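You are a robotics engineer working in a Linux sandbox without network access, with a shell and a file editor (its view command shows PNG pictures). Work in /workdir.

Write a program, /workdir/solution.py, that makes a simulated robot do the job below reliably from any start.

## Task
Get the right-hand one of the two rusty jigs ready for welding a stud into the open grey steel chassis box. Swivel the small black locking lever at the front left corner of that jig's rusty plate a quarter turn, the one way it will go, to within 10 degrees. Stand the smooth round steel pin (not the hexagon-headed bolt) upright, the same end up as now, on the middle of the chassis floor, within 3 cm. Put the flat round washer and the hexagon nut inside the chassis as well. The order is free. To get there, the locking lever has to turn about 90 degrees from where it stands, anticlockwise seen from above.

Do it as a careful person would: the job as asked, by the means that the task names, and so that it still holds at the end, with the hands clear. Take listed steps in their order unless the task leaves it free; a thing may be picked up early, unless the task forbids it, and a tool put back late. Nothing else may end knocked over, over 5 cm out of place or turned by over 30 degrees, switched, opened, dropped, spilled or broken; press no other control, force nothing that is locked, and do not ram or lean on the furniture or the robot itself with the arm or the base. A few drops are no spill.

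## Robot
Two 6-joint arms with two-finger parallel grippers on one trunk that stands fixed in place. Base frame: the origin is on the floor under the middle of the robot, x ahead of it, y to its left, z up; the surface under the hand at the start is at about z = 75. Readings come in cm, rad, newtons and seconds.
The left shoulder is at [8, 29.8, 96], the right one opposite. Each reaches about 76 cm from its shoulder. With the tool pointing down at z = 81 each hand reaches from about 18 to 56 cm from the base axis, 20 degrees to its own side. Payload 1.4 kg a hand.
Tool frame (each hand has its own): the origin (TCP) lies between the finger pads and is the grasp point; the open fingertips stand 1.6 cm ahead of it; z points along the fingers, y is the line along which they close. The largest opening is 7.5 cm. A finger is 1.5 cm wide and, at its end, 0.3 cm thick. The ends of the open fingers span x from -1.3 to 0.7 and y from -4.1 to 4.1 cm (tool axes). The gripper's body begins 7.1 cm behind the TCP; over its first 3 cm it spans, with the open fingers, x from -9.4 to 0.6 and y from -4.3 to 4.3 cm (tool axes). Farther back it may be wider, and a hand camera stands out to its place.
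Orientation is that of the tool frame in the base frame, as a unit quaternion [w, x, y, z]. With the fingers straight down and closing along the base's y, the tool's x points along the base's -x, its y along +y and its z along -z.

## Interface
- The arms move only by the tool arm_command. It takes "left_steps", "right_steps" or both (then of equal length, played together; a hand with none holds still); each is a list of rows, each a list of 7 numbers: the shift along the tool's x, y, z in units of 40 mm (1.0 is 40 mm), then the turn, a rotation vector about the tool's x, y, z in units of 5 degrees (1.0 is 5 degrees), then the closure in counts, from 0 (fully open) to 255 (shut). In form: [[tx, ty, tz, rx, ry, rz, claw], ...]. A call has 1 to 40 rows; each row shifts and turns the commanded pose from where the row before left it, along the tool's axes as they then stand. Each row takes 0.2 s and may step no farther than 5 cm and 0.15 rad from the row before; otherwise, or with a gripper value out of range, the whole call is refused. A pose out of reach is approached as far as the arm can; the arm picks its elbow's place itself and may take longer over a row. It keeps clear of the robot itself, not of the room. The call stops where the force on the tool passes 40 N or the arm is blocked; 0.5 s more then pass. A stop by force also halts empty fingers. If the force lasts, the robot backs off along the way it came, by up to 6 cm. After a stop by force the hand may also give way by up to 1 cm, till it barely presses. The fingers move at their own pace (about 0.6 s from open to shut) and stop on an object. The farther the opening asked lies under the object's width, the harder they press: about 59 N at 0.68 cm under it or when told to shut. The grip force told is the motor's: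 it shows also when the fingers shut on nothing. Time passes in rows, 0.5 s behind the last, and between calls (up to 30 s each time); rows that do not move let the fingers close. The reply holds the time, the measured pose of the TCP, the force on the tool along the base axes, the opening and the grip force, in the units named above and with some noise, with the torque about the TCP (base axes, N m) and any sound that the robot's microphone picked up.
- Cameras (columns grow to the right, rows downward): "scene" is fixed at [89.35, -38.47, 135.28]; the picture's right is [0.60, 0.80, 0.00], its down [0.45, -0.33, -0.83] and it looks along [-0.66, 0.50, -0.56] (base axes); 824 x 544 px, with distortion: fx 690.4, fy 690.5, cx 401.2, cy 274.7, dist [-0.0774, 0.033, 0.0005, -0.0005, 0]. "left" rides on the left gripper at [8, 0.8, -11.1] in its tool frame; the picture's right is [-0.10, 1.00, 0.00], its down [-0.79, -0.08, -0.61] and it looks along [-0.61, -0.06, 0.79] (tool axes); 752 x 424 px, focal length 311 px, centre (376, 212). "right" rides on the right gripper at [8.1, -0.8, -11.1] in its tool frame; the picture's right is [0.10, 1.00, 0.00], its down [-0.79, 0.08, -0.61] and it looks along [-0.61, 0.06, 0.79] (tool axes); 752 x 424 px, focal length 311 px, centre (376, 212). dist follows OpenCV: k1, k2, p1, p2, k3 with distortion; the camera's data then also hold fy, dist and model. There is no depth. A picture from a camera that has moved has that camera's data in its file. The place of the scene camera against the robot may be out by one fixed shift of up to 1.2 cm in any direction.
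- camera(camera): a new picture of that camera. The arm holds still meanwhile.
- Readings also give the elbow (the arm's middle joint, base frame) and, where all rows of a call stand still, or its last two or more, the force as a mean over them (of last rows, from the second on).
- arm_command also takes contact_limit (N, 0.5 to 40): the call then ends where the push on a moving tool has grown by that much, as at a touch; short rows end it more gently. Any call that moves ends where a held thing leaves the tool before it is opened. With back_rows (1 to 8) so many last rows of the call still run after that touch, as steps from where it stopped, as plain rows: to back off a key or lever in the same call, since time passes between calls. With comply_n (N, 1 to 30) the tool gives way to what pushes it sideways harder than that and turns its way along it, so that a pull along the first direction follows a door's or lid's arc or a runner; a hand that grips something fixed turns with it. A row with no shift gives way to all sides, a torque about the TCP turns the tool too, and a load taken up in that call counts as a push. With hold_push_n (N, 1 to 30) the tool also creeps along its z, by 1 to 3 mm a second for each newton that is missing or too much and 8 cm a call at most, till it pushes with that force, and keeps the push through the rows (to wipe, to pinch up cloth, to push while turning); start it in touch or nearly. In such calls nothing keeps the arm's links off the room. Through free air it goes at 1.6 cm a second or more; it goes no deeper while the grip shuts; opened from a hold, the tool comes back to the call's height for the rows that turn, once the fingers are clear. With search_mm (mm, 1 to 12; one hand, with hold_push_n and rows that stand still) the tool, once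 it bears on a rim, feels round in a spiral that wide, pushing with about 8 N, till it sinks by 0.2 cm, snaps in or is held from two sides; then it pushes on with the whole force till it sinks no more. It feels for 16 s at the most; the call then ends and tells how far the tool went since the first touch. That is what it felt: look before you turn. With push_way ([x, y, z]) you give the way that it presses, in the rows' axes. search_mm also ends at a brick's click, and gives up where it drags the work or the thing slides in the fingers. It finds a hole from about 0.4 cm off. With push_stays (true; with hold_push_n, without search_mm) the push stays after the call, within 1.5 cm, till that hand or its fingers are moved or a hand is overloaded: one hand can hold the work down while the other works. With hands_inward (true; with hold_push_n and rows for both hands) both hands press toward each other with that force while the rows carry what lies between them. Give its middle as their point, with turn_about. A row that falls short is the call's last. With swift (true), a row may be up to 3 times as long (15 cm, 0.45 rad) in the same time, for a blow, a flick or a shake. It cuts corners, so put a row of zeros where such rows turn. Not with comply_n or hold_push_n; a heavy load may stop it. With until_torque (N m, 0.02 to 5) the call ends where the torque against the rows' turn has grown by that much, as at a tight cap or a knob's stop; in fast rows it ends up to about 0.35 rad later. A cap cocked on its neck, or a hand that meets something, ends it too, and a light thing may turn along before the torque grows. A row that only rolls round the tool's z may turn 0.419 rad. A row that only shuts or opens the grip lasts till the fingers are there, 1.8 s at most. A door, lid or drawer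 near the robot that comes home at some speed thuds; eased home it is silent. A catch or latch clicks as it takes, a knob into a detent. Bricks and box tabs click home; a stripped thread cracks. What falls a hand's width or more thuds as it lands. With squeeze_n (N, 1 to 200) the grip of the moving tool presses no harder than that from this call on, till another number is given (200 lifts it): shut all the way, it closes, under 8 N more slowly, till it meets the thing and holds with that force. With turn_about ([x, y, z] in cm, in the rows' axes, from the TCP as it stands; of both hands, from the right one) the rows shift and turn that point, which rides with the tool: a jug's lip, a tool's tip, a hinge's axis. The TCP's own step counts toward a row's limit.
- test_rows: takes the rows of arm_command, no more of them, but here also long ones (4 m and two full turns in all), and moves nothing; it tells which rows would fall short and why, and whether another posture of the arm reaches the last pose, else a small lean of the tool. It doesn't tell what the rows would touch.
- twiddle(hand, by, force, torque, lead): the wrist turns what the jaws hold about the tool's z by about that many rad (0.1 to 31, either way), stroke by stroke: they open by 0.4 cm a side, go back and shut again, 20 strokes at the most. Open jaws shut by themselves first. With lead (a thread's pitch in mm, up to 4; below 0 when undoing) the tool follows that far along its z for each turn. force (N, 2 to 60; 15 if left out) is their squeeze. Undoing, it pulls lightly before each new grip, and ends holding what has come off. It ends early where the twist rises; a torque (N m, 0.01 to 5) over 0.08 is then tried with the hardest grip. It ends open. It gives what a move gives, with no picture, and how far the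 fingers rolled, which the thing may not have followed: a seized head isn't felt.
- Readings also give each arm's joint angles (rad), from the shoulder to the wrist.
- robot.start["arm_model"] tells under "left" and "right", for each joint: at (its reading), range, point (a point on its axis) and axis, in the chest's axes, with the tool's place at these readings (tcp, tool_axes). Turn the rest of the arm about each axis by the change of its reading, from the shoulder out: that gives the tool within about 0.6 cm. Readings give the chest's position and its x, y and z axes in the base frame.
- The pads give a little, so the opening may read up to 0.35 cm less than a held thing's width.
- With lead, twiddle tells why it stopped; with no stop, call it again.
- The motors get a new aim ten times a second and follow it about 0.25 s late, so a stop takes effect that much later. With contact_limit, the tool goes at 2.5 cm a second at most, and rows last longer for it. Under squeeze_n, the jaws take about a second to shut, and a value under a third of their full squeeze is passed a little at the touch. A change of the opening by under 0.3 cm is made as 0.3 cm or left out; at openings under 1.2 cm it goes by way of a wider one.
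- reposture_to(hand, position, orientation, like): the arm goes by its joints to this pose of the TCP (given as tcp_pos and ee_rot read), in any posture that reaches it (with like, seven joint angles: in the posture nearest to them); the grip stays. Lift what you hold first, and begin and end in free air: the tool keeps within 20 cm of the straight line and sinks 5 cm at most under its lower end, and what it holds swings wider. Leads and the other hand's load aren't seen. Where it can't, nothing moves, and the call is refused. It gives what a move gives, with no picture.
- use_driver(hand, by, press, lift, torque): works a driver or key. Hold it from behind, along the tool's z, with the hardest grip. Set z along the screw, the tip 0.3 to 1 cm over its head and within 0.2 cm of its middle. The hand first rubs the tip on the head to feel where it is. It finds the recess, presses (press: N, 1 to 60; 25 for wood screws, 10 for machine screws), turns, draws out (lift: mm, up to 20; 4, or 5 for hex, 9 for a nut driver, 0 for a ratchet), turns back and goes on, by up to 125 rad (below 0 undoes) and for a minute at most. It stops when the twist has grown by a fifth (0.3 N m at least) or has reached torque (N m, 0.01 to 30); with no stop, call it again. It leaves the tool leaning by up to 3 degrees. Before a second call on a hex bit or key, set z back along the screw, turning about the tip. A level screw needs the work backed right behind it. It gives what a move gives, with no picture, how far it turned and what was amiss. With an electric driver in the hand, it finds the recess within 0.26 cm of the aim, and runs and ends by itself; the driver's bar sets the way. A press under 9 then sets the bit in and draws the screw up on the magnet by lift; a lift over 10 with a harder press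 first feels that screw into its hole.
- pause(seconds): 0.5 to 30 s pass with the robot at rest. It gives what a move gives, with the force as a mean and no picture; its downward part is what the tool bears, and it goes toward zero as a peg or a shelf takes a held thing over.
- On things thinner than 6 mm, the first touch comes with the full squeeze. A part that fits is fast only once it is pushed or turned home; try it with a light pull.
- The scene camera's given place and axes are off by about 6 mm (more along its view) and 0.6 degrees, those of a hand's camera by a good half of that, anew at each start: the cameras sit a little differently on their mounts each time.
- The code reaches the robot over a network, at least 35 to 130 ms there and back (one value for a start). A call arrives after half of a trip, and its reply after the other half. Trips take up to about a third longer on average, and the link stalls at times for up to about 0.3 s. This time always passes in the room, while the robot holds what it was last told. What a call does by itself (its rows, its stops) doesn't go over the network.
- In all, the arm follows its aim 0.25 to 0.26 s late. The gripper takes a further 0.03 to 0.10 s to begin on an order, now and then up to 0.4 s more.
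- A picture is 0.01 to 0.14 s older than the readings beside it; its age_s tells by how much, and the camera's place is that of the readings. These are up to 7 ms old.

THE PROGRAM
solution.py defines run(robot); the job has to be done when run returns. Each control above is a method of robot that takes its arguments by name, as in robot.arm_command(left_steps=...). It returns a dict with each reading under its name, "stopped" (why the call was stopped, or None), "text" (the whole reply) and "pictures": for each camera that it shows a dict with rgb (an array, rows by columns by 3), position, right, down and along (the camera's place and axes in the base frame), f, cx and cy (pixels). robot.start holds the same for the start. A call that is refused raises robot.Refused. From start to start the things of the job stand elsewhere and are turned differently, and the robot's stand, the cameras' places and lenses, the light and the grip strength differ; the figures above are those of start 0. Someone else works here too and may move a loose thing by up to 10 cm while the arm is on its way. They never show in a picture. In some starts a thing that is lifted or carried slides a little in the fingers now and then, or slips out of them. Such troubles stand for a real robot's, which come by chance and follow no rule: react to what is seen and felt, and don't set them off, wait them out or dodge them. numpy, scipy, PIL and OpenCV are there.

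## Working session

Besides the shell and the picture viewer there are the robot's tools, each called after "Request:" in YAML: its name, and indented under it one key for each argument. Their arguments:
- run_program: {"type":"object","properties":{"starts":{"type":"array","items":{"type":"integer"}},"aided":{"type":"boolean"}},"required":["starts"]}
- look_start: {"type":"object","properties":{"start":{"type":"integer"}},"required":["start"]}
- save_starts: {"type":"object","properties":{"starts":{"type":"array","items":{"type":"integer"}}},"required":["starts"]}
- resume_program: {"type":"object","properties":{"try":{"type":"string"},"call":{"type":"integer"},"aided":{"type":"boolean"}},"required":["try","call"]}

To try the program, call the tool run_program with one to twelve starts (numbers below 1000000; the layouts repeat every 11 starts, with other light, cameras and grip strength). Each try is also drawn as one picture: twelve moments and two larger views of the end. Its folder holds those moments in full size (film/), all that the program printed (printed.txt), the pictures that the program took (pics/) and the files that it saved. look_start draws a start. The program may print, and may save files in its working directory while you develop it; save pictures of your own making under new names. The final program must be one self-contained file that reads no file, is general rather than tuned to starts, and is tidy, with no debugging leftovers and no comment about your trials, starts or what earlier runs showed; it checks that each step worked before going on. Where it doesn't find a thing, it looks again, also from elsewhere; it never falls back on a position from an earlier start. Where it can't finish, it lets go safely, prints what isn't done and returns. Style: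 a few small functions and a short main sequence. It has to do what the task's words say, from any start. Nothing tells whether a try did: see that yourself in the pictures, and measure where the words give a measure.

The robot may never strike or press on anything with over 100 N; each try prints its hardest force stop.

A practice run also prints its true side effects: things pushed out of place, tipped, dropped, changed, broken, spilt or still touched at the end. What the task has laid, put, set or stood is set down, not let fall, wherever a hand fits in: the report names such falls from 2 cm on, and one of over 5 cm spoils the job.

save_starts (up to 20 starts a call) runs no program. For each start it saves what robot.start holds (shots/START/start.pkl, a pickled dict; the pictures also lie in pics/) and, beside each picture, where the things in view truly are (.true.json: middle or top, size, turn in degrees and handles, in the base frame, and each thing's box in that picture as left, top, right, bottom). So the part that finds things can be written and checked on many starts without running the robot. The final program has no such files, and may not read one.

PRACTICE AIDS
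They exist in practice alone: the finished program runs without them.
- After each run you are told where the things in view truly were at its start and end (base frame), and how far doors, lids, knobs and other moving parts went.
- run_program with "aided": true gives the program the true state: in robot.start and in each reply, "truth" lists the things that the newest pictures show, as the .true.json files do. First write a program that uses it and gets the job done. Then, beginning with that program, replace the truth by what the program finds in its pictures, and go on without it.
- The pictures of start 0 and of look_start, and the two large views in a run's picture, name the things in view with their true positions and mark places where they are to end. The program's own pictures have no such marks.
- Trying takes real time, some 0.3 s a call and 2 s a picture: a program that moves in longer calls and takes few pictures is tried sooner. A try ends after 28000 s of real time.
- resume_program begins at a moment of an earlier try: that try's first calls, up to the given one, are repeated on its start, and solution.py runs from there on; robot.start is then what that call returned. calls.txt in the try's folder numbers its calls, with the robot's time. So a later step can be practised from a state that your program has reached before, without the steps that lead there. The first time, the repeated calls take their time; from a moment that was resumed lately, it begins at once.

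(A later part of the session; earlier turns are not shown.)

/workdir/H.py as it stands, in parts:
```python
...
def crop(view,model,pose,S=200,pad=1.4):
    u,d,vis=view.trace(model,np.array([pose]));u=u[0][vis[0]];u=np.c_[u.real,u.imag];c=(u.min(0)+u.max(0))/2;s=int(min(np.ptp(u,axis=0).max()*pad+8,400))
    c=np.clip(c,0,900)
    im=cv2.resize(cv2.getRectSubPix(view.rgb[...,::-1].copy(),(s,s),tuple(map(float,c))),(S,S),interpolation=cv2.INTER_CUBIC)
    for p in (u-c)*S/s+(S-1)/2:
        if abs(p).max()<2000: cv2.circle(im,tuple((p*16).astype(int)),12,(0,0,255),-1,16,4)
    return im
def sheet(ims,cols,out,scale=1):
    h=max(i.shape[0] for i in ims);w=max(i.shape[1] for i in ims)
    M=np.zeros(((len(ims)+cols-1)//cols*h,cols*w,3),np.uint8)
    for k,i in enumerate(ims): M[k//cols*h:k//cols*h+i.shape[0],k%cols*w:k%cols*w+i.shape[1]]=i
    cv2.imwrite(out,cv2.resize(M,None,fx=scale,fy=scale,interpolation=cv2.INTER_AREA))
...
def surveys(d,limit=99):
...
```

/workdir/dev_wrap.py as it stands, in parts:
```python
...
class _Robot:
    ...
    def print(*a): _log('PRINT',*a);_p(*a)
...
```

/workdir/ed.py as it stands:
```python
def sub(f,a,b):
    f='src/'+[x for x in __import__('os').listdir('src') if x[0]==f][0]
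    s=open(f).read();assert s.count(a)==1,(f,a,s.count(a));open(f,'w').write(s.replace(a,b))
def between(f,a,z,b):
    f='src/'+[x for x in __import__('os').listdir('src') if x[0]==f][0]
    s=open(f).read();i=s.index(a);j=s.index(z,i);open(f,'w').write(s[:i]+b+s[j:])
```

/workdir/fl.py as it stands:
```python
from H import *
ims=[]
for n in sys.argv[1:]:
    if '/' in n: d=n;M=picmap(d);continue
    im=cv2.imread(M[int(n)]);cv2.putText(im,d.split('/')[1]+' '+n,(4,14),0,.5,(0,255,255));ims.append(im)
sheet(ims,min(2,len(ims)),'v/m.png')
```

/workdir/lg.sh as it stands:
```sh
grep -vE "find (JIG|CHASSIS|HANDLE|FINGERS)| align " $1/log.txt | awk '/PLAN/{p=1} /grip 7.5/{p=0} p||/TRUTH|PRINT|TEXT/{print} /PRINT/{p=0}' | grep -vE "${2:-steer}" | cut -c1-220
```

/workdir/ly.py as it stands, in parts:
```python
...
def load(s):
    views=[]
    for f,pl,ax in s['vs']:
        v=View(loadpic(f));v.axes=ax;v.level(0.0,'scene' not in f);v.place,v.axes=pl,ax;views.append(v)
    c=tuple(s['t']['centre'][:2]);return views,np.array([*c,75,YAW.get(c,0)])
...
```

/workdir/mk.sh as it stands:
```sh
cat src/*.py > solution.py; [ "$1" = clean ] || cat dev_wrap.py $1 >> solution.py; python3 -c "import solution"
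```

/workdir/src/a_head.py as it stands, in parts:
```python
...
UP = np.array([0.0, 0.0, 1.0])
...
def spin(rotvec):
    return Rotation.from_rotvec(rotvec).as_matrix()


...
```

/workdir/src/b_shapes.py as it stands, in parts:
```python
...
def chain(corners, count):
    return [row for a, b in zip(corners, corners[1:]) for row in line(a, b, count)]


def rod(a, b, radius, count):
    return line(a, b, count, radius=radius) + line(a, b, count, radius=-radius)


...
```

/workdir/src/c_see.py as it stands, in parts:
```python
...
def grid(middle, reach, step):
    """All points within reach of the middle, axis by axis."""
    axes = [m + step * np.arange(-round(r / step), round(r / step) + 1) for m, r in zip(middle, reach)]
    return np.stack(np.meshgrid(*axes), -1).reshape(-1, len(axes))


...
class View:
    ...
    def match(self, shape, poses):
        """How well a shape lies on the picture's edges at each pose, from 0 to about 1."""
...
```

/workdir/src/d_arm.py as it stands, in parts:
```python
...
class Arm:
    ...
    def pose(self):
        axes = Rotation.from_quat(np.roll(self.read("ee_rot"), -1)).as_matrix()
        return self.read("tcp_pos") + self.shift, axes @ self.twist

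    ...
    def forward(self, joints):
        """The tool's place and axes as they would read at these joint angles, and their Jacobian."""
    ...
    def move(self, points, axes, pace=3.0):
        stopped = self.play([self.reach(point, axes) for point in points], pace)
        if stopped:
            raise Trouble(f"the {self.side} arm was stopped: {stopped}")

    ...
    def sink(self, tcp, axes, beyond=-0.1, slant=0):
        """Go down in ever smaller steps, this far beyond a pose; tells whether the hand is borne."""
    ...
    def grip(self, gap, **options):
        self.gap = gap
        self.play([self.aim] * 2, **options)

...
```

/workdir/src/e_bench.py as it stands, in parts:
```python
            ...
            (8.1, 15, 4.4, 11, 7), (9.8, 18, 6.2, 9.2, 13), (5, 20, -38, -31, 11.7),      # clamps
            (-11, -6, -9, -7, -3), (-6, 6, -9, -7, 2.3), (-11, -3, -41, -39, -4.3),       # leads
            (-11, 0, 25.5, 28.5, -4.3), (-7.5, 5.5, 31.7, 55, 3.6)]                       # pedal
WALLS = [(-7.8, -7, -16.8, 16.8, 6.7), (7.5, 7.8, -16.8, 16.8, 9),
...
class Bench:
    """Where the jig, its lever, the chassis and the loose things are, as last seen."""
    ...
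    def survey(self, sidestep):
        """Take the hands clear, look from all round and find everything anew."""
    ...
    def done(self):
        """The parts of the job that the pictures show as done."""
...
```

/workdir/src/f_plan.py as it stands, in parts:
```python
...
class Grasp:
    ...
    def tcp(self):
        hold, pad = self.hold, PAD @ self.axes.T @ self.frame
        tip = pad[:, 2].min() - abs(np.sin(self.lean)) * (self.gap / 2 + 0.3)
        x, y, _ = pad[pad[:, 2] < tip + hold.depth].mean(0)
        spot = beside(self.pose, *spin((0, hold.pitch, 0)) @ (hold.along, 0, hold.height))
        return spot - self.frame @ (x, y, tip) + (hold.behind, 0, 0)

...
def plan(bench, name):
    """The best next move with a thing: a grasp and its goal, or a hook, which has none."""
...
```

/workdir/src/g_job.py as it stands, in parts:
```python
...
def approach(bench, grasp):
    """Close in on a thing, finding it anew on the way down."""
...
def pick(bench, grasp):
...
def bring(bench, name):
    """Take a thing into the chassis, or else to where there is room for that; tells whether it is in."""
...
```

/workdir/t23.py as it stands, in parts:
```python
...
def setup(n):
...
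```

View /workdir/v/m.png

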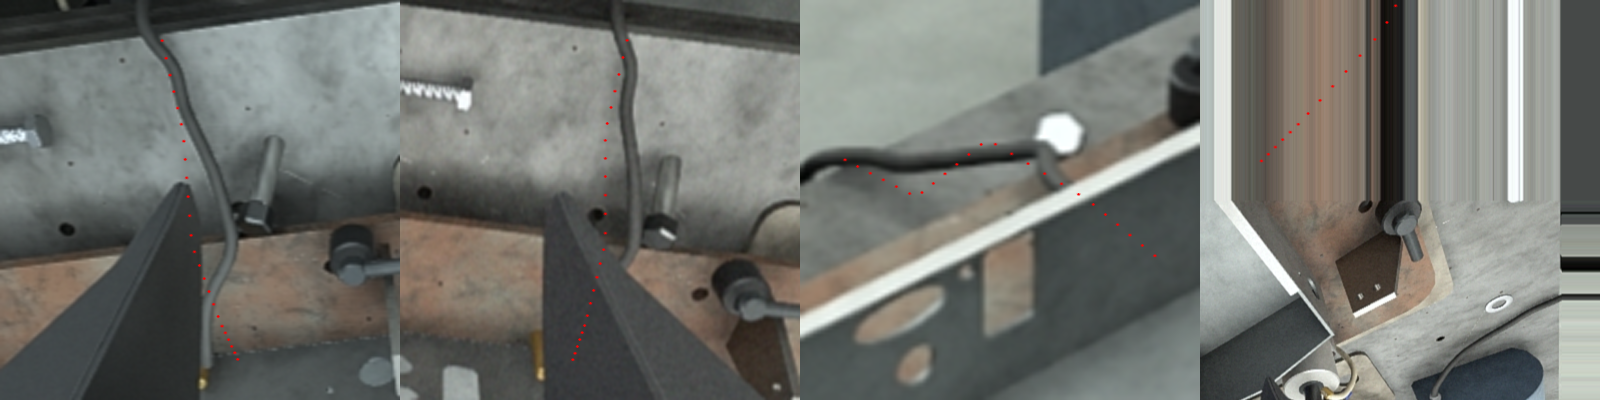

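```bash
cd /workdir && cat > t36.py <<'E'
from H import *
ims=[]
for d in ('runs/032_start0','runs/031_start131'):
  for n,b,views in surveys(d,1):
    xs=np.array([-11,-9,-7,-5,-3,-1.5,0,2,4.5])
    ys=np.arange(-10,-5.5,.15);zs=np.arange(-4.8,3,.2)
    # per-station best short rod
    P=[]
    for x in xs:
        best=(0,)
        for sy in np.arange(-.6,.61,.15):
            for sz in np.arange(-.6,1.3,.2):
                w=np.array([1,sy,sz]);w=w/np.linalg.norm(w)*.8
                tr=grid(b.jig+(x,-7.7,min(1,-4.3+(x+11)*.6),0),(0,2,2,0),.1)
                s=np.sort([v.match([rod(-w,w,.35,4)],tr) for v in views[:5]],0)[-4:].mean(0)
                if s.max()>best[0]: best=(s.max(),(tr[s.argmax()]-b.jig)[:3])
        P.append(best[1]);print(best)
    for v in (views[0],views[2],views[3],views[4]): ims.append(crop(v,chain(P,3),b.jig,300,1.2))
sheet(ims,4,'v/m.png')
E
python3 t36.py
```

```text
(np.float64(0.4740375876426697), array([-11. ,  -8.7,  -4.5]))
(np.float64(0.8698525577783585), array([-9. , -7.8, -3.7]))
(np.float64(0.9910892397165298), array([-7. , -7.5, -2.8]))
(np.float64(0.8947762697935104), array([-5. , -6.8, -1.7]))
(np.float64(0.6117455214262009), array([-3. , -6.3, -0.5]))
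(np.float64(0.4105442464351654), array([-1.5, -6.1,  0.7]))
(np.float64(0.5353532284498215), array([ 0. , -7. ,  1.5]))
(np.float64(0.5974253118038177), array([ 2. , -8.1,  1.3]))
(np.float64(0.4556935578584671), array([ 4.5, -8.7,  3. ]))
(np.float64(0.4859388917684555), array([-11. ,  -8.6,  -4.5]))
(np.float64(0.8784695267677307), array([-9. , -7.6, -3.7]))
(np.float64(0.9317873418331146), array([-7. , -7.4, -2.8]))
(np.float64(0.9712965339422226), array([-5. , -6.7, -1.6]))
(np.float64(0.5051256343722343), array([-3. , -6.3, -0.7]))
(np.float64(0.5046044811606407), array([-1.5, -6.1,  0.6]))
(np.float64(0.5962198078632355), array([ 0. , -7. ,  1.5]))
(np.float64(0.7052783966064453), array([ 2. , -8.2,  2.3]))
(np.float64(0.4619859606027603), array([ 4.5, -7.6,  1. ]))
```

```bash
cd /workdir && python3 - <<'E'
from ed import *
sub('e','''            (-11, -6, -9, -7, -3), (-6, 6, -9, -7, 2.3), (-11, -3, -41, -39, -4.3),       # leads
''','''            (-11, -7, -9, -7.1, -2.4), (-7, -4, -7.8, -6.2, -0.8),                        # leads
            (-4, -1, -6.9, -5.8, 1.3), (-1, 6, -8.6, -6, 2.3), (-11, -3, -41, -39, -4.3),
''')
E
cat > x9.py <<'E'

def _run(robot):
    b=Bench(robot)
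    b.survey(0)
    g,goal=plan(b,'pin');approach(b,g);pick(b,g);a=g.arm
    a.move([g.tcp()+UP*1.5],g.axes)
    Q=spin([0.05,0.33,0]);foot=np.array([b.jig[0]-4.3,g.pose[1]+1,75.2])
    t=foot+Q@(g.tcp()-g.pose[:3]);ax=Q@g.axes
    a.move([t+UP*1.2],ax,1.0);a.sink(t,ax,1.0)
    a.grip(2.3);a.grip(3.3)
    for i in range(4):
        try:
            b.survey(4*np.sin(1.4*(i+1)))
            if i and 'pin' in b.done() or i==3: break
            bring(b,'pin')
        except Trouble as t: print(t)
E
sh mk.sh x9.py
```

```text
(no output)
```

Request:
run_program:
  starts: [2,3,4]
  aided: true

```text
start 2: the program ran to its end; ended at 719 s after 311 calls; force stops 0; side effects: stop pin tipped; bolt was pushed out of place; picture: runs/033_start2/film.png
truly, at the start (base frame, cm): locking lever middle [34.8, 13.1, 82.6], turned to 0.0 degrees (shut 0.0, open 90.0); stop pin middle [28.5, -8.9, 77.9], turned -62.0 degrees; steel chassis middle [49.5, -1.5, 84.6], turned -90.0 degrees; washer middle [39.1, 31.0, 75.1], turned 103.0 degrees; nut middle [27.4, -2.9, 75.4], turned 147.0 degrees; right swing clamp arm middle [47.6, -22.4, 90.5], turned to 0.0 degrees (shut 0.0, open 90.0); right swing clamp rod middle [51.6, -22.4, 87.3], slid to 0.0 (shut 0.0, open 1.2); air tube offcut middle [44.2, -38.8, 75.3], turned -90.0 degrees; start box lead middle [26.5, -31.0, 74.4]; steel strip middle [55.4, -36.7, 75.1], turned -72.0 degrees; red start button middle [51.1, -49.2, 82.8], slid to -0.0 (shut 0.0, open 0.4); bolt middle [28.0, -15.7, 75.9], turned -90.0 degrees; start button box middle [50.4, -48.5, 78.9], turned -48.0 degrees; left swing clamp arm middle [48.5, 20.0, 91.7], turned to 0.0 degrees (shut 0.0, open 90.0); left swing clamp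 rod middle [46.2, 20.0, 87.5], slid to 0.0 (shut 0.0, open 3.0); hammer middle [47.8, -72.0, 76.5], turned -105.0 degrees
truly, at the end (base frame, cm): locking lever middle [34.8, 13.1, 82.6], turned to 0.0 degrees (shut 0.0, open 90.0); stop pin middle [27.9, 24.6, 75.7], turned -179.0 degrees; steel chassis middle [49.5, -1.5, 84.6], turned -90.0 degrees; washer middle [39.1, 31.0, 75.1], turned 103.0 degrees; nut middle [27.4, -2.9, 75.4], turned 147.0 degrees; start box lead middle [26.5, -31.0, 74.4]; bolt middle [26.0, -15.1, 75.9], turned -36.0 degrees; right swing clamp arm middle [47.6, -22.4, 90.5], turned to 0.0 degrees (shut 0.0, open 90.0); left swing clamp rod middle [46.2, 20.0, 87.5], slid to 0.0 (shut 0.0, open 3.0); left swing clamp arm middle [48.5, 20.0, 91.7], turned to 0.0 degrees (shut 0.0, open 90.0); used test coupon middle [31.2, -58.0, 116.1], turned -90.0 degrees; foot switch middle [33.6, 54.6, 79.3], turned -90.0 degrees; right swing clamp rod middle [51.6, -22.4, 87.3], slid to 0.0 (shut 0.0, open 1.2); pedal lead middle [25.6, 38.9, 66.1]; air tube offcut middle [44.2, -38.8, 75.3], turned -90.0 degrees; red start button middle [51.1, -49.2, 82.8], slid to -0.0 (shut 0.0, open 0.4)
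truly, parts that move: locking lever turns from 0 (shut) to 90 (open) degrees: 0 at the start, 0 to 0 on the way, 0 at the end; right swing clamp arm turns from 0 (shut) to 90 (open) degrees: 0 at the start, 0 to 0 on the way, 0 at the end; right swing clamp rod slides from 0 (shut) to 12 (open) mm: 0 at the start, 0 to 0 on the way, 0 at the end; red start button slides from 0 (shut) to 4 (open) mm: -0 at the start, -0 to -0 on the way, -0 at the end; left swing clamp arm turns from 0 (shut) to 90 (open) degrees: 0 at the start, 0 to 0 on the way, 0 at the end; left swing clamp rod slides from 0 (shut) to 30 (open) mm: 0 at the start, 0 to 0 on the way, 0 at the end; rear jig near clamp rod slides from 0 (shut) to 25 (open) mm: 0 at the start, 0 to 0 on the way, 0 at the end; rear jig near clamp arm turns from 0 (shut) to 90 (open) degrees: 0 at the start, 0 to 0 on the way, 0 at the end
the hand does not get down to the pin

start 3: the program ran to its end; ended at 347 s after 155 calls; force stops 0; side effects: none; picture: runs/033_start3/film.png
truly, at the start (base frame, cm): locking lever middle [34.8, 8.1, 82.6], turned to 0.0 degrees (shut 0.0, open 90.0); stop pin middle [32.1, -5.0, 77.9], turned 115.0 degrees; steel chassis middle [49.5, -6.5, 84.6], turned -90.0 degrees; washer middle [27.1, 23.1, 75.1], turned -127.0 degrees; nut middle [27.5, 10.7, 75.4], turned 34.0 degrees; start box lead middle [26.5, -36.0, 74.4]; right swing clamp arm middle [47.6, -27.4, 90.5], turned to 0.0 degrees (shut 0.0, open 90.0); right swing clamp rod middle [51.6, -27.4, 87.3], slid to 0.0 (shut 0.0, open 1.2); bolt middle [28.0, -11.8, 75.9], turned -90.0 degrees; air tube offcut middle [44.2, -43.8, 75.3], turned -90.0 degrees; left swing clamp arm middle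 [48.5, 15.0, 91.7], turned to 0.0 degrees (shut 0.0, open 90.0); left swing clamp rod middle [46.2, 15.0, 87.5], slid to 0.0 (shut 0.0, open 3.0); steel strip middle [55.4, -41.7, 75.1], turned -72.0 degrees; red start button middle [51.1, -54.2, 82.8], slid to -0.0 (shut 0.0, open 0.4); start button box middle [50.4, -53.5, 78.9], turned -48.0 degrees; earth lead middle [25.9, -0.9, 67.6]
truly, at the end (base frame, cm): locking lever middle [34.8, 8.1, 82.6], turned to 0.0 degrees (shut 0.0, open 90.0); stop pin middle [50.9, -6.0, 83.1], turned 150.0 degrees; steel chassis middle [49.5, -6.5, 84.6], turned -90.0 degrees; washer middle [27.1, 23.1, 75.1], turned -127.0 degrees; nut middle [27.5, 10.7, 75.4], turned 34.0 degrees; start box lead middle [26.5, -36.0, 74.4]; right swing clamp arm middle [47.6, -27.4, 90.5], turned to 0.0 degrees (shut 0.0, open 90.0); foot switch middle [33.6, 49.6, 79.3], turned -90.0 degrees; bolt middle [28.0, -11.8, 75.9], turned -90.0 degrees; left swing clamp rod middle [46.2, 15.0, 87.5], slid to 0.0 (shut 0.0, open 3.0); left swing clamp arm middle [48.5, 15.0, 91.7], turned to 0.0 degrees (shut 0.0, open 90.0); right swing clamp rod middle [51.6, -27.4, 87.3], slid to 0.0 (shut 0.0, open 1.2); pedal lead middle [25.6, 33.9, 66.1]; air tube offcut middle [44.2, -43.8, 75.3], turned -90.0 degrees; rear jig near clamp rod middle [52.9, 47.1, 88.3], slid to 0.0 (shut 0.0, open 2.5); rear jig near clamp arm middle [52.9, 49.4, 92.7], turned to 0.0 degrees (shut 0.0, open 90.0)
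truly, parts that move: locking lever turns from 0 (shut) to 90 (open) degrees: 0 at the start, 0 to 0 on the way, 0 at the end; right swing clamp arm turns from 0 (shut) to 90 (open) degrees: 0 at the start, 0 to 0 on the way, 0 at the end; right swing clamp rod slides from 0 (shut) to 12 (open) mm: 0 at the start, 0 to 0 on the way, 0 at the end; left swing clamp arm turns from 0 (shut) to 90 (open) degrees: 0 at the start, 0 to 0 on the way, 0 at the end; left swing clamp rod slides from 0 (shut) to 30 (open) mm: 0 at the start, 0 to 0 on the way, 0 at the end; red start button slides from 0 (shut) to 4 (open) mm: -0 at the start, -0 to -0 on the way, -0 at the end; rear jig near clamp arm turns from 0 (shut) to 90 (open) degrees: 0 at the start, 0 to 0 on the way, 0 at the end; rear jig near clamp rod slides from 0 (shut) to 25 (open) mm: 0 at the start, 0 to 0 on the way, 0 at the end

start 4: the program ran to its end; ended at 587 s after 267 calls; force stops 1, the hardest at 40 N; side effects: none; picture: runs/033_start4/film.png
truly, at the start (base frame, cm): locking lever middle [34.8, 8.1, 82.6], turned to 0.0 degrees (shut 0.0, open 90.0); stop pin middle [31.5, -17.1, 77.9], turned -53.0 degrees; steel chassis middle [49.5, -6.5, 84.6], turned -90.0 degrees; washer middle [29.3, 18.9, 75.1], turned -90.0 degrees; nut middle [25.2, 14.7, 75.4], turned 57.0 degrees; start box lead middle [26.5, -36.0, 74.4]; left swing clamp rod middle [46.2, 15.0, 87.5], slid to 0.0 (shut 0.0, open 3.0); right swing clamp arm middle [47.6, -27.4, 90.5], turned to 0.0 degrees (shut 0.0, open 90.0); left swing clamp arm middle [48.5, 15.0, 91.7], turned to 0.0 degrees (shut 0.0, open 90.0); bolt middle [28.0, -14.5, 75.9], turned -90.0 degrees; right swing clamp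 rod middle [51.6, -27.4, 87.3], slid to 0.0 (shut 0.0, open 1.2); rear jig near clamp rod middle [52.9, 47.1, 88.3], slid to 0.0 (shut 0.0, open 2.5); foot switch middle [33.6, 49.6, 79.3], turned -90.0 degrees; air tube offcut middle [44.2, -43.8, 75.3], turned -90.0 degrees; rear jig near clamp arm middle [52.9, 49.4, 92.7], turned to 0.0 degrees (shut 0.0, open 90.0); pedal lead middle [25.6, 33.9, 66.1]
truly, at the end (base frame, cm): locking lever middle [34.8, 8.1, 82.6], turned to 0.0 degrees (shut 0.0, open 90.0); stop pin middle [50.1, -5.7, 83.1], turned -29.0 degrees; steel chassis middle [49.8, -6.5, 84.6], turned -89.0 degrees; washer middle [29.3, 18.9, 75.1], turned -90.0 degrees; nut middle [25.2, 14.7, 75.4], turned 57.0 degrees; start box lead middle [26.5, -36.0, 74.4]; bolt middle [25.1, -14.7, 75.9], turned -81.0 degrees; right swing clamp arm middle [47.6, -27.4, 90.5], turned to 0.0 degrees (shut 0.0, open 90.0); foot switch middle [33.6, 49.6, 79.3], turned -90.0 degrees; left swing clamp rod middle [46.2, 15.0, 87.5], slid to 0.0 (shut 0.0, open 3.0); left swing clamp arm middle [48.5, 15.0, 91.7], turned to 0.0 degrees (shut 0.0, open 90.0); right swing clamp rod middle [51.6, -27.4, 87.3], slid to 0.0 (shut 0.0, open 1.2); pedal lead middle [25.6, 33.9, 66.1]; air tube offcut middle [44.2, -43.8, 75.3], turned -90.0 degrees; used test coupon middle [31.2, -63.0, 116.1], turned -90.0 degrees; earth lead middle [25.9, -0.9, 67.6]
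truly, parts that move: locking lever turns from 0 (shut) to 90 (open) degrees: 0 at the start, 0 to 0 on the way, 0 at the end; left swing clamp rod slides from 0 (shut) to 30 (open) mm: 0 at the start, 0 to 0 on the way, 0 at the end; right swing clamp arm turns from 0 (shut) to 90 (open) degrees: 0 at the start, 0 to 0 on the way, 0 at the end; left swing clamp arm turns from 0 (shut) to 90 (open) degrees: 0 at the start, 0 to 0 on the way, 0 at the end; right swing clamp rod slides from 0 (shut) to 12 (open) mm: 0 at the start, 0 to 0 on the way, 0 at the end; rear jig near clamp rod slides from 0 (shut) to 25 (open) mm: 0 at the start, 0 to 0 on the way, 0 at the end; rear jig near clamp arm turns from 0 (shut) to 90 (open) degrees: 0 at the start, 0 to 0 on the way, 0 at the end; red start button slides from 0 (shut) to 4 (open) mm: -0 at the start, -0 to -0 on the way, -0 at the end
the right arm was stopped: stopped in row 5 (right hand): the held thing left the tool; the commanded pose is now the measured one
```

```bash
cd /workdir && for s in 3 4; do echo == $s; sh lg.sh runs/033_start$s "steer|look|press|TRUTH (nut|washer|lock)" | awk '$1>45' | cut -c1-190; done
```

```text
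== 3
 47 sink True
 48 grip 2.3 -> 2.31 0.0 [31.59 -4.5  82.33]
 49 grip 3.3 -> 3.3 0.1 [31.6  -4.48 82.3 ]
 50 grip 3.3 -> 3.3 0.1 [31.61 -4.48 82.3 ]
 57 TRUTH stop pin {'centre': [31.5, -4.3, 77.8], 'size': [1.9, 1.6, 5.8], 'yaw': 113.0, 'tilt': 30, 'foot_top_z': [74.7, 80.9]}
 94 PLAN right leaning pin a-0.4 b0.0 at [ -4.81 -10.82  -5.07  -0.34] yaw-4 turn15 tilt41 lean0.0 room0.3 cost 4.4 -> right pin a0.0 b0.0 at [ 14.74 -13.83   0.25   0.  ] yaw30 turn30 tilt4
 97 grip 2.95 -> 2.91 0.0 [32.12 -4.96 94.52]
 99 find other [29.78 -4.   75.13 -0.11] 0.41 
101 find other [29.78 -3.95 75.17 -0.14] 0.48 
106 sink False
107 grip 0.0 -> 1.61 15.8 [32.33 -4.48 80.92]
108 grip 0.0 -> 1.61 16.1 [32.33 -4.48 80.92]
112 TRUTH stop pin {'centre': [41.0, -10.8, 95.8], 'size': [1.9, 1.6, 5.8], 'yaw': 146.0, 'tilt': 21, 'foot_top_z': [92.7, 98.9]}
124 sink True
126 grip 2.25 -> 2.21 0.0 [49.79 -6.31 86.1 ]
127 grip 3.65 -> 3.61 0.0 [49.79 -6.31 86.1 ]
129 grip 3.65 -> 3.61 0.0 [49.83 -6.25 98.99]
136 TRUTH stop pin {'centre': [50.9, -6.0, 83.1], 'size': [1.9, 1.6, 5.8], 'yaw': 150.0, 'tilt': 0, 'foot_top_z': [80.2, 86.0]}
== 4
 47 sink True
 48 grip 2.3 -> 2.28 0.0 [ 30.81 -16.43  82.83]
 49 grip 3.3 -> 3.27 0.1 [ 30.93 -16.36  82.77]
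 50 grip 3.3 -> 3.27 0.0 [ 30.93 -16.36  82.77]
 57 TRUTH stop pin {'centre': [30.0, -16.1, 77.9], 'size': [1.9, 1.6, 5.8], 'yaw': -11.0, 'tilt': 0, 'foot_top_z': [75.0, 80.8]}
 57 TRUTH steel chassis {'centre': [49.8, -6.5, 84.6], 'size': [33.5, 15.5, 9.2], 'yaw': -89.0, 'tilt': 0, 'foot_top_z': [80.0, 89.2]}
 76 PLAN right pin a0.0 b0.0 at [ -4.79 -23.37  -4.95   0.84] yaw-12 turn300 tilt15 lean0.0 room0.9 cost 2.0 -> right pin a0.0 b0.0 at [ 14.94 -13.68   0.25   0.  ] yaw30 turn30 tilt15 lean0
 79 grip 2.95 -> 2.89 0.1 [ 29.25 -15.29  94.5 ]
 81 find pin [ 29.28 -15.57  75.69   0.82] 0.67 
 85 find pin [ 29.66 -15.65  75.27   0.85] 0.75 
 90 sink False
 91 grip 0.0 -> 1.6 15.9 [ 29.29 -15.54  81.04]
 92 grip 0.0 -> 1.6 15.9 [ 29.29 -15.54  81.04]
 94 STOPPED stopped in row 5 (right hand): the held thing left the tool; the commanded pose is now the measured one
 94 PRINT the right arm was stopped: stopped in row 5 (right hand): the held thing left the tool; the commanded pose is now the measured one
102 TRUTH stop pin {'centre': [28.6, -12.3, 75.7], 'size': [1.9, 1.6, 5.8], 'yaw': 2.0, 'tilt': 87, 'foot_top_z': [74.4, 77.1]}
102 TRUTH bolt {'centre': [27.2, -14.5, 75.9], 'size': [5.8, 2.0, 1.7], 'yaw': -83.0, 'tilt': 0, 'foot_top_z': [75.0, 76.7]}
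139 PLAN right fallen pin a2.4 b0.0 at [ -6.27 -19.87  -5.     1.53] yaw88 turn0 tilt-25 lean0.0 room-0.2 cost 7.8 -> right pin a0.0 b0.0 at [ 14.93 -13.7    0.25   0.  ] yaw10 turn10 tilt62
142 grip 2.95 -> 2.96 0.1 [28.68 -9.57 94.08]
144 find fallen pin [ 27.78 -11.64  75.     1.49] 0.94 
146 find fallen pin [ 27.75 -11.79  75.     1.48] 0.98 
159 sink True
160 TRUTH bolt {'centre': [27.2, -14.6, 75.9], 'size': [5.8, 2.0, 1.7], 'yaw': -83.0, 'tilt': 0, 'foot_top_z': [75.0, 76.7]}
160 find fallen pin [ 27.86 -11.69  74.26   1.47] 1.06 
161 grip 0.0 -> 1.86 14.3 [27.76 -9.83 75.93]
162 grip 0.0 -> 1.86 14.4 [27.76 -9.84 75.93]
166 TRUTH stop pin {'centre': [40.5, -11.1, 96.8], 'size': [1.9, 1.6, 5.8], 'yaw': -9.0, 'tilt': 41, 'foot_top_z': [93.8, 99.8]}
166 TRUTH bolt {'centre': [25.1, -14.7, 75.9], 'size': [5.8, 2.0, 1.7], 'yaw': -81.0, 'tilt': 0, 'foot_top_z': [75.0, 76.7]}
177 sink True
179 grip 2.25 -> 2.24 0.1 [49.83 -5.73 86.29]
180 grip 3.65 -> 3.65 0.2 [49.76 -5.78 86.02]
182 grip 3.65 -> 3.65 0.1 [49.91 -5.77 99.22]
189 TRUTH stop pin {'centre': [52.1, -5.7, 83.1], 'size': [1.9, 1.6, 5.8], 'yaw': -24.0, 'tilt': 0, 'foot_top_z': [80.2, 86.0]}
208 PLAN right pin a0.0 b0.0 at [ 17.3  -13.01   0.19   0.61] yaw35 turn0 tilt15 lean0.0 room1.4 cost 1.6 -> right pin a0.0 b0.0 at [ 14.98 -13.67   0.25   0.  ] yaw30 turn30 tilt15 lean0.0 
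211 STOPPED stopped in row 1 (right hand): the force on the tool passed its limit at 40 N (the readings are from after the stop); the commanded pose is now the measured one
211 grip 2.95 -> 3.91 0.0 [52.54 -5.44 92.17]
213 find pin [52.76 -5.73 80.28  0.57] 0.6 
217 find pin [52.27 -6.38 80.86  0.62] 0.73 
223 sink False
224 grip 0.0 -> 1.6 16.4 [51.93 -6.54 86.78]
225 grip 0.0 -> 1.6 15.9 [51.93 -6.54 86.78]
228 TRUTH stop pin {'centre': [42.2, -9.9, 96.2], 'size': [1.9, 1.6, 5.8], 'yaw': -30.0, 'tilt': 0, 'foot_top_z': [93.3, 99.1]}
236 sink True
238 grip 2.25 -> 2.32 0.1 [49.42 -6.23 87.06]
239 grip 3.65 -> 3.69 0.0 [49.45 -6.27 87.06]
241 grip 3.65 -> 3.69 0.1 [ 51.03  -5.26 101.73]
248 TRUTH stop pin {'centre': [50.1, -5.7, 83.1], 'size': [1.9, 1.6, 5.8], 'yaw': -29.0, 'tilt': 0, 'foot_top_z': [80.2, 86.0]}
```

```bash
cd /workdir && awk '($1>=76 && $1<=95) || ($1>=205 && $1<=244)' runs/033_start4/log.txt | grep -v "find [A-Zwnb]" | cut -c1-170; python3 fl.py runs/033_start4 210 213 217 228
```

```text
 76 find pin [ 29.88 -15.66  75.05   0.84] 0.83 [0.42 0.33 0.8  0.86 0.58 0.01 0.03 0.01 0.01]
 76 PLAN right pin a0.0 b0.0 at [ -4.79 -23.37  -4.95   0.84] yaw-12 turn300 tilt15 lean0.0 room0.9 cost 2.0 -> right pin a0.0 b0.0 at [ 14.94 -13.68   0.25   0.  ] yaw30
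 78 align [-0.19  0.32  0.45] 0.46
 78 look right tcp [ 29.3  -15.15  94.79] shift [-0.03 -0.82 -0.45] twist [ 3.33  3.21 -3.62]
 79 grip 2.95 -> 2.89 0.1 [ 29.25 -15.29  94.5 ]
 80   steer [ 29.5  -15.58  85.95] off [0.01 0.06 0.17] [-0.3 -0.   0.3] F [-1.5  0.9  2.2]
 81 align [-0.64  0.29  0.56] 0.24
 81 look right tcp [ 28.87 -15.23  86.68] shift [-0.67 -0.54  0.1 ] twist [ 4.24  3.76 -3.2 ]
 81 find pin [ 29.28 -15.57  75.69   0.82] 0.67 
 82   steer [ 28.9  -15.49  83.79] off [-0.11 -0.1  -0.17] [ 0.1  0.1 -0.1] F [-0.2  0.9  1.6]
 83   steer [ 28.9  -15.49  83.79] off [-0.19 -0.13 -0.18] [-0.3  0.4  0.1] F [-2.5 -1.7 -1.1]
 84   steer [ 28.9  -15.49  83.79] off [-0.02 -0.   -0.07] [ 0.   0.3 -0. ] F [-0.5 -1.3 -0.6]
 85 align [ 0.58 -0.24 -0.83] 0.23
 85 look right tcp [ 29.46 -15.73  82.89] shift [-0.09 -0.77 -0.72] twist [ 3.18  3.04 -3.73]
 85 find pin [ 29.66 -15.65  75.27   0.85] 0.75 
 86   steer [ 29.28 -15.56  82.2 ] off [0.11 0.09 0.16] [ 0.1 -0.2 -0. ] F [-2.  -2.4 -0.4]
 87   steer [ 29.28 -15.56  81.89] off [0.16 0.18 0.21] [ 0.2 -0.1 -0.1] F [0.5 0.5 1.7]
 88   steer [ 29.28 -15.56  81.73] off [-0.11 -0.03 -0.08] [-0.1  0.  -0.1] F [-0.2  0.9  1.1]
 89   steer [ 29.28 -15.56  81.45] off [-0.2  -0.02 -0.07] [-0.4  0.4  0. ] F [-0.7 -1.6  1. ]
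 90   steer [ 29.28 -15.56  81.18] off [ 0.1   0.11 -0.02] [ 0.1 -0.2  0.1] F [ 0.6 -0.2  1.3]
 90 sink False
 91 grip 0.0 -> 1.6 15.9 [ 29.29 -15.54  81.04]
 92 grip 0.0 -> 1.6 15.9 [ 29.29 -15.54  81.04]
 94 STOPPED stopped in row 5 (right hand): the held thing left the tool; the commanded pose is now the measured one
 94 PRINT the right arm was stopped: stopped in row 5 (right hand): the held thing left the tool; the commanded pose is now the measured one
 95 grip 0.6 -> 0.61 0.0 [ 29.74 -15.73  87.41]
205 align [-0.12 -1.85 -0.22] 0.41
205 look right tcp [ 41.19 -18.94  99.91] shift [-0.12 -1.85 -0.22] twist [-1.17  4.16 -2.13]
207 align [ 0.27  0.34 -0.18] 0.36
207 look right tcp [ 42.59  -6.41 100.09] shift [ 0.15 -1.51 -0.4 ] twist [ 0.04  4.87 -2.13]
208 find pin [51.97 -5.62 80.19  0.61] 0.68 [0.23 0.02 0.66 0.02 0.71 0.15 0.31 0.03 0.14]
208 PLAN right pin a0.0 b0.0 at [ 17.3  -13.01   0.19   0.61] yaw35 turn0 tilt15 lean0.0 room1.4 cost 1.6 -> right pin a0.0 b0.0 at [ 14.98 -13.67   0.25   0.  ] yaw30 tu
210 align [0. 0. 0.] 0.01
210 look right tcp [53.55 -4.78 95.6 ] shift [ 0.15 -1.51 -0.4 ] twist [-0.38 11.78 -1.65]
211 STOPPED stopped in row 1 (right hand): the force on the tool passed its limit at 40 N (the readings are from after the stop); the commanded pose is now the measured o
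211 grip 2.95 -> 3.91 0.0 [52.54 -5.44 92.17]
212   steer [51.65 -5.84 91.09] off [-0.    0.23  0.02] [-0.  -0.   0.6] F [ 3.7  1.2 -1.1]
213 align [-0.  0. -0.] 0.02
213 look right tcp [51.65 -5.61 91.12] shift [ 0.15 -1.51 -0.4 ] twist [ 0.21  4.9  -1.82]
213 find pin [52.76 -5.73 80.28  0.57] 0.6 
214   steer [52.44 -5.95 88.38] off [0.18 0.25 1.08] [ 0.8 -1.2  0.5] F [-7.9 -3.8 -2.5]
215   steer [52.44 -5.95 88.38] off [0.11 0.17 0.19] [ 0.1 -0.5  0.1] F [1.  0.9 1.9]
216   steer [52.44 -5.95 88.38] off [-0.09  0.01 -0.17] [-0.4  0.3  0.1] F [-6.  -3.7 -1.2]
217 align [-0.  0. -0.] 0.04
217 look right tcp [52.35 -5.94 88.21] shift [ 0.15 -1.51 -0.4 ] twist [ 0.11  4.58 -1.95]
217 find pin [52.27 -6.38 80.86  0.62] 0.73 
218   steer [51.95 -6.6  87.63] off [0.2  0.02 0.01] [-0.  0.  0.] F [6.7 4.2 1.1]
219   steer [51.95 -6.6  87.28] off [-0.15  0.19  0.07] [ 0.1 -0.1  0.1] F [5.6 3.6 1.2]
220   steer [51.95 -6.6  87.12] off [ 0.01  0.03 -0.05] [ 0.2 -0.2 -0.1] F [0.1 0.1 0.1]
221   steer [51.95 -6.6  86.87] off [-0.03  0.11  0.2 ] [ 0.1 -0.   0. ] F [-0.6 -0.5  0.9]
223   steer [51.95 -6.6  86.77] off [-0.03  0.1   0.02] [ 0.1 -0.   0. ] F [3.4 2.  0.7]
223 sink False
224 grip 0.0 -> 1.6 16.4 [51.93 -6.54 86.78]
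225 grip 0.0 -> 1.6 15.9 [51.93 -6.54 86.78]
228 TRUTH stop pin {'centre': [42.2, -9.9, 96.2], 'size': [1.9, 1.6, 5.8], 'yaw': -30.0, 'tilt': 0, 'foot_top_z': [93.3, 99.1]}
228 align [-0.26  0.1  -0.1 ] 0.41
228 look right tcp [ 41.45 -10.49  99.94] shift [-0.11 -1.41 -0.5 ] twist [ 0.13  4.77 -2.15]
230   steer [49.31 -6.47 87.49] off [0.04 0.18 0.18] [ 0.2 -0.5  0.5] F [ 5.2  3.5 -0.4]
231   steer [49.31 -6.47 87.06] off [0.04 0.06 0.16] [ 0.2 -0.3  0.1] F [3.8 3.  0.4]
232   steer [49.31 -6.47 86.79] off [-0.04  0.01  0.33] [ 0.1 -0.2 -0. ] F [-2.2  0.9  1.7]
233   steer [49.31 -6.47 86.73] off [0.16 0.1  0.32] [ 0.2 -0.4 -0. ] F [-5.5 -3.6 -1.9]
234   steer [49.31 -6.47 86.69] off [0.17 0.13 0.35] [ 0.2 -0.4  0. ] F [-4.6 -1.2  0.3]
236 sink True
238 grip 2.25 -> 2.32 0.1 [49.42 -6.23 87.06]
239 grip 3.65 -> 3.69 0.0 [49.45 -6.27 87.06]
241 grip 3.65 -> 3.69 0.1 [ 51.03  -5.26 101.73]
244 grip 7.5 -> 7.49 0.0 [20.1  30.01 99.89]
```

View /workdir/runs/033_start4/film.png

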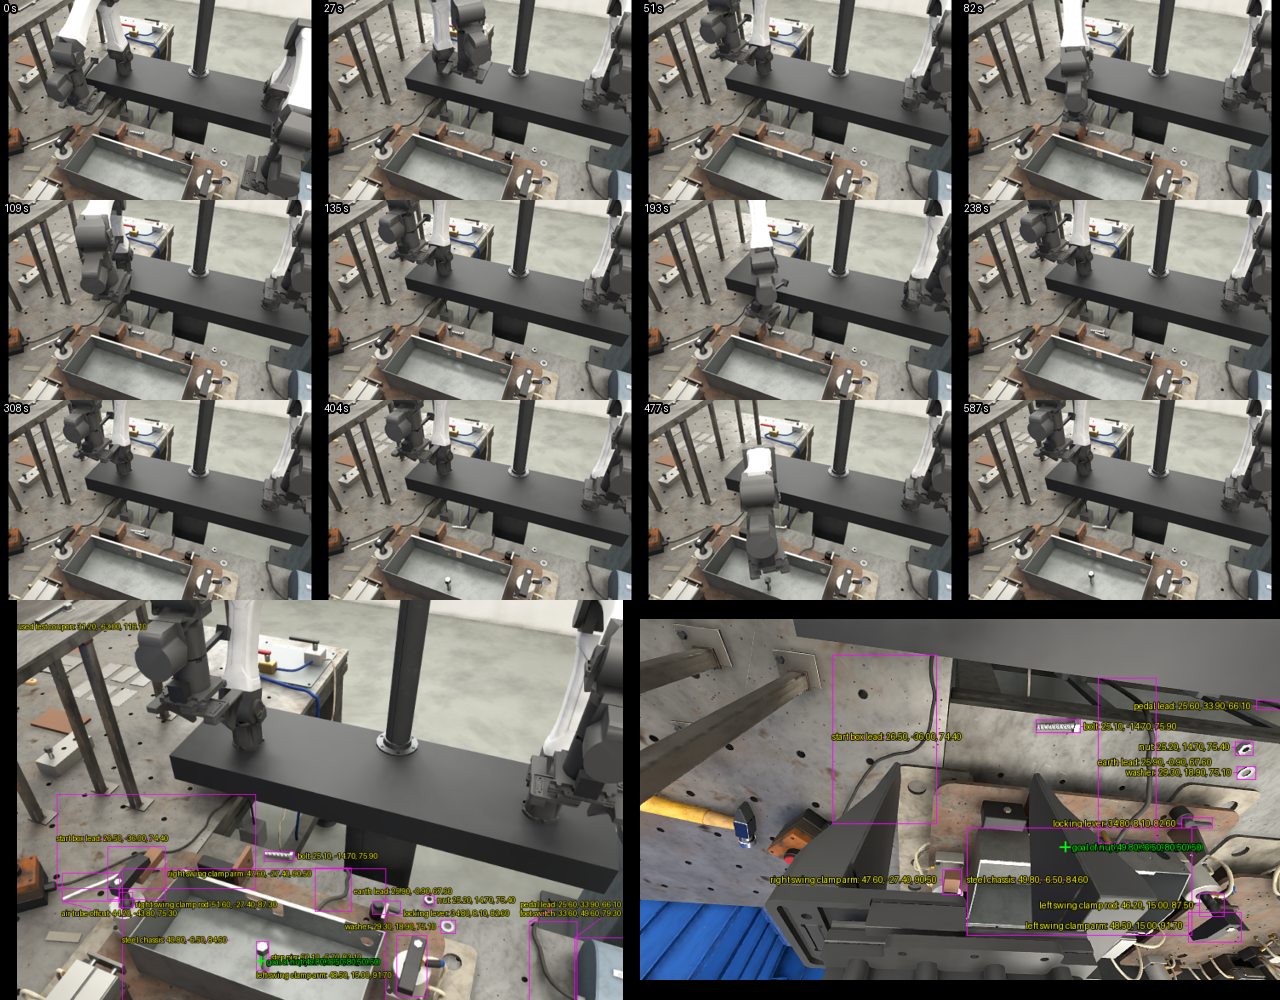

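```bash
cd /workdir && python3 - <<'E'
from t23 import *
V,J=pickle.load(open('runs/033_start4/finds.pkl','rb'))
arms,b,T=setup(4);a=arms[1]
print(a.model['range'].T, a.model['point'], a.model['at'])
for j in J:
    if 203<=j[0]<=216 or 239<=j[0]<=242: print(j[0],j[1],'aim',j[4],'q',j[5],j[6], a.forward(j[4])[0], np.linalg.svd(a.forward(j[4])[2])[1][-1].round(3))
import glob
for f in sorted(glob.glob('runs/031*/finds.pkl'))+['runs/033_start3/finds.pkl']:
    V,J=pickle.load(open(f,'rb'))
    e=sorted(((abs(j[4]-j[5]).max(),j[0],j[4][3]) for j in J),reverse=True)[:5]
    print(f,np.array(e).round(2).tolist())
E
```

```text
[[-2.58 -1.54  0.    0.03 -1.54  0.03 -2.06]
 [ 3.02  2.06  0.    3.05  1.54  3.11  2.06]] [[  6.   -30.    -4.09]
 [  8.   -29.99   0.  ]
 [  8.   -29.99   0.  ]
 [ 11.6  -29.98  26.15]
 [ 34.93 -29.91  16.56]
 [ 38.98 -29.9    9.22]
 [ 35.08 -29.89   5.63]] [ 0.    0.14  0.    2.06  0.93  1.57 -0.  ]
203 left aim [-0.02 -0.34  0.    2.02  1.46  1.56  0.03] q [-0.02 -0.33  0.    2.02  1.46  1.56  0.04] [1.2 0.  1.7] [ 19.79 -29.97 100.15] 0.464
204 right aim [0.34 0.49 0.   1.12 1.41 1.56 0.04] q [0.34 0.48 0.   1.12 1.41 1.56 0.04] [-5.8 -2.  -2.5] [ 41.31 -17.11 100.  ] 0.298
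206 right aim [0.61 0.71 0.   0.75 1.46 1.6  0.07] q [0.61 0.7  0.   0.76 1.44 1.6  0.07] [-3.  -3.2 -2.7] [ 42.13  -5.04 100.22] 0.174
208 right aim [ 0.08 -0.41  0.    2.04  1.43  1.58  0.12] q [ 0.1  -0.41  0.    2.04  1.43  1.58  0.13] [2.8 2.  2.6] [ 19.85 -28.52 100.4 ] 0.426
209 right aim [ 0.51  1.04  0.    0.41  1.35  1.54 -0.06] q [ 0.51  1.03  0.    0.38  1.28  1.54 -0.05] [-8.8 -5.1 -3. ] [51.5  -4.33 94.4 ] 0.056
211 right aim [ 0.51  1.04  0.    0.47  1.27  1.54 -0.05] q [ 0.51  1.04  0.    0.47  1.27  1.54 -0.05] [9.6 5.1 0.8] [52.36 -3.97 92.58] 0.076
212 right aim [ 0.51  0.76  0.    1.06  0.85  1.53 -0.06] q [ 0.51  0.76  0.    1.05  0.86  1.53 -0.07] [ 3.7  1.2 -1.1] [51.49 -4.29 91.57] 0.243
214 right aim [ 0.5   0.97  0.    0.76  1.06  1.53 -0.07] q [ 0.5   0.95  0.    0.77  1.06  1.53 -0.07] [-7.9 -3.8 -2.5] [52.33 -4.56 88.71] 0.164
215 right aim [ 0.49  0.99  0.    0.76  1.07  1.53 -0.07] q [ 0.5   0.96  0.    0.77  1.05  1.53 -0.07] [1.  0.9 1.9] [52.15 -4.78 87.65] 0.164
216 right aim [ 0.49  1.    0.    0.76  1.08  1.53 -0.07] q [ 0.5   0.97  0.    0.76  1.07  1.54 -0.07] [-6.  -3.7 -1.2] [52.03 -4.99 87.4 ] 0.164
239 right aim [0.51 0.82 0.   1.13 0.86 1.57 0.04] q [0.52 0.8  0.   1.12 0.87 1.57 0.03] [-1.4 -0.6  0. ] [49.49 -5.13 86.64] 0.259
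240 right aim [0.52 0.9  0.   0.42 1.42 1.57 0.03] q [0.52 0.87 0.   0.44 1.33 1.57 0.03] [-8.7 -4.2 -6. ] [ 49.56  -4.86 100.5 ] 0.06
241 right aim [0.52 0.9  0.   0.42 1.42 1.57 0.03] q [0.52 0.87 0.   0.43 1.33 1.57 0.03] [-6.5 -4.9 -4.8] [ 49.56  -4.86 100.5 ] 0.06
242 right aim [0.52 0.78 0.   0.67 1.17 1.57 0.03] q [0.53 0.78 0.   0.66 1.18 1.58 0.03] [9.1 4.9 5.5] [ 51.14  -3.85 100.5 ] 0.139
runs/031_start121/finds.pkl [[0.1, 217.0, 2.12], [0.1, 216.0, 2.13], [0.1, 218.0, 2.12], [0.1, 208.0, 2.17], [0.1, 207.0, 2.16]]
runs/031_start122/finds.pkl [[0.11, 229.0, 1.93], [0.09, 221.0, 2.02], [0.09, 227.0, 1.96], [0.09, 222.0, 2.02], [0.09, 226.0, 1.97]]
runs/031_start123/finds.pkl [[0.11, 231.0, 2.01], [0.1, 230.0, 2.02], [0.1, 223.0, 2.08], [0.1, 222.0, 2.08], [0.1, 224.0, 2.08]]
runs/031_start124/finds.pkl [[0.18, 171.0, 2.01], [0.13, 169.0, 2.01], [0.12, 174.0, 2.01], [0.12, 193.0, 2.01], [0.12, 184.0, 2.01]]
runs/031_start125/finds.pkl [[0.16, 57.0, 0.43], [0.16, 53.0, 0.43], [0.11, 218.0, 1.95], [0.11, 219.0, 1.95], [0.1, 220.0, 1.95]]
runs/031_start127/finds.pkl [[0.13, 311.0, 2.06], [0.12, 303.0, 2.12], [0.12, 304.0, 2.12], [0.12, 302.0, 2.1], [0.11, 310.0, 2.07]]
runs/031_start128/finds.pkl [[0.1, 251.0, 0.33], [0.1, 223.0, 1.94], [0.1, 222.0, 1.95], [0.1, 224.0, 1.94], [0.09, 221.0, 1.96]]
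runs/031_start129/finds.pkl [[0.11, 278.0, 2.07], [0.1, 271.0, 2.15], [0.1, 272.0, 2.11], [0.1, 55.0, 0.38], [0.1, 279.0, 2.11]]
runs/031_start130/finds.pkl [[0.12, 337.0, 1.82], [0.1, 328.0, 1.94], [0.1, 327.0, 1.94], [0.1, 329.0, 1.93], [0.1, 326.0, 1.95]]
runs/031_start131/finds.pkl [[0.16, 228.0, 2.03], [0.15, 290.0, 2.03], [0.15, 238.0, 2.04], [0.15, 300.0, 2.04], [0.15, 358.0, 2.05]]
runs/033_start3/finds.pkl [[0.04, 48.0, 1.49], [0.04, 50.0, 1.49], [0.04, 49.0, 1.49], [0.03, 47.0, 1.49], [0.03, 20.0, 0.54]]
```

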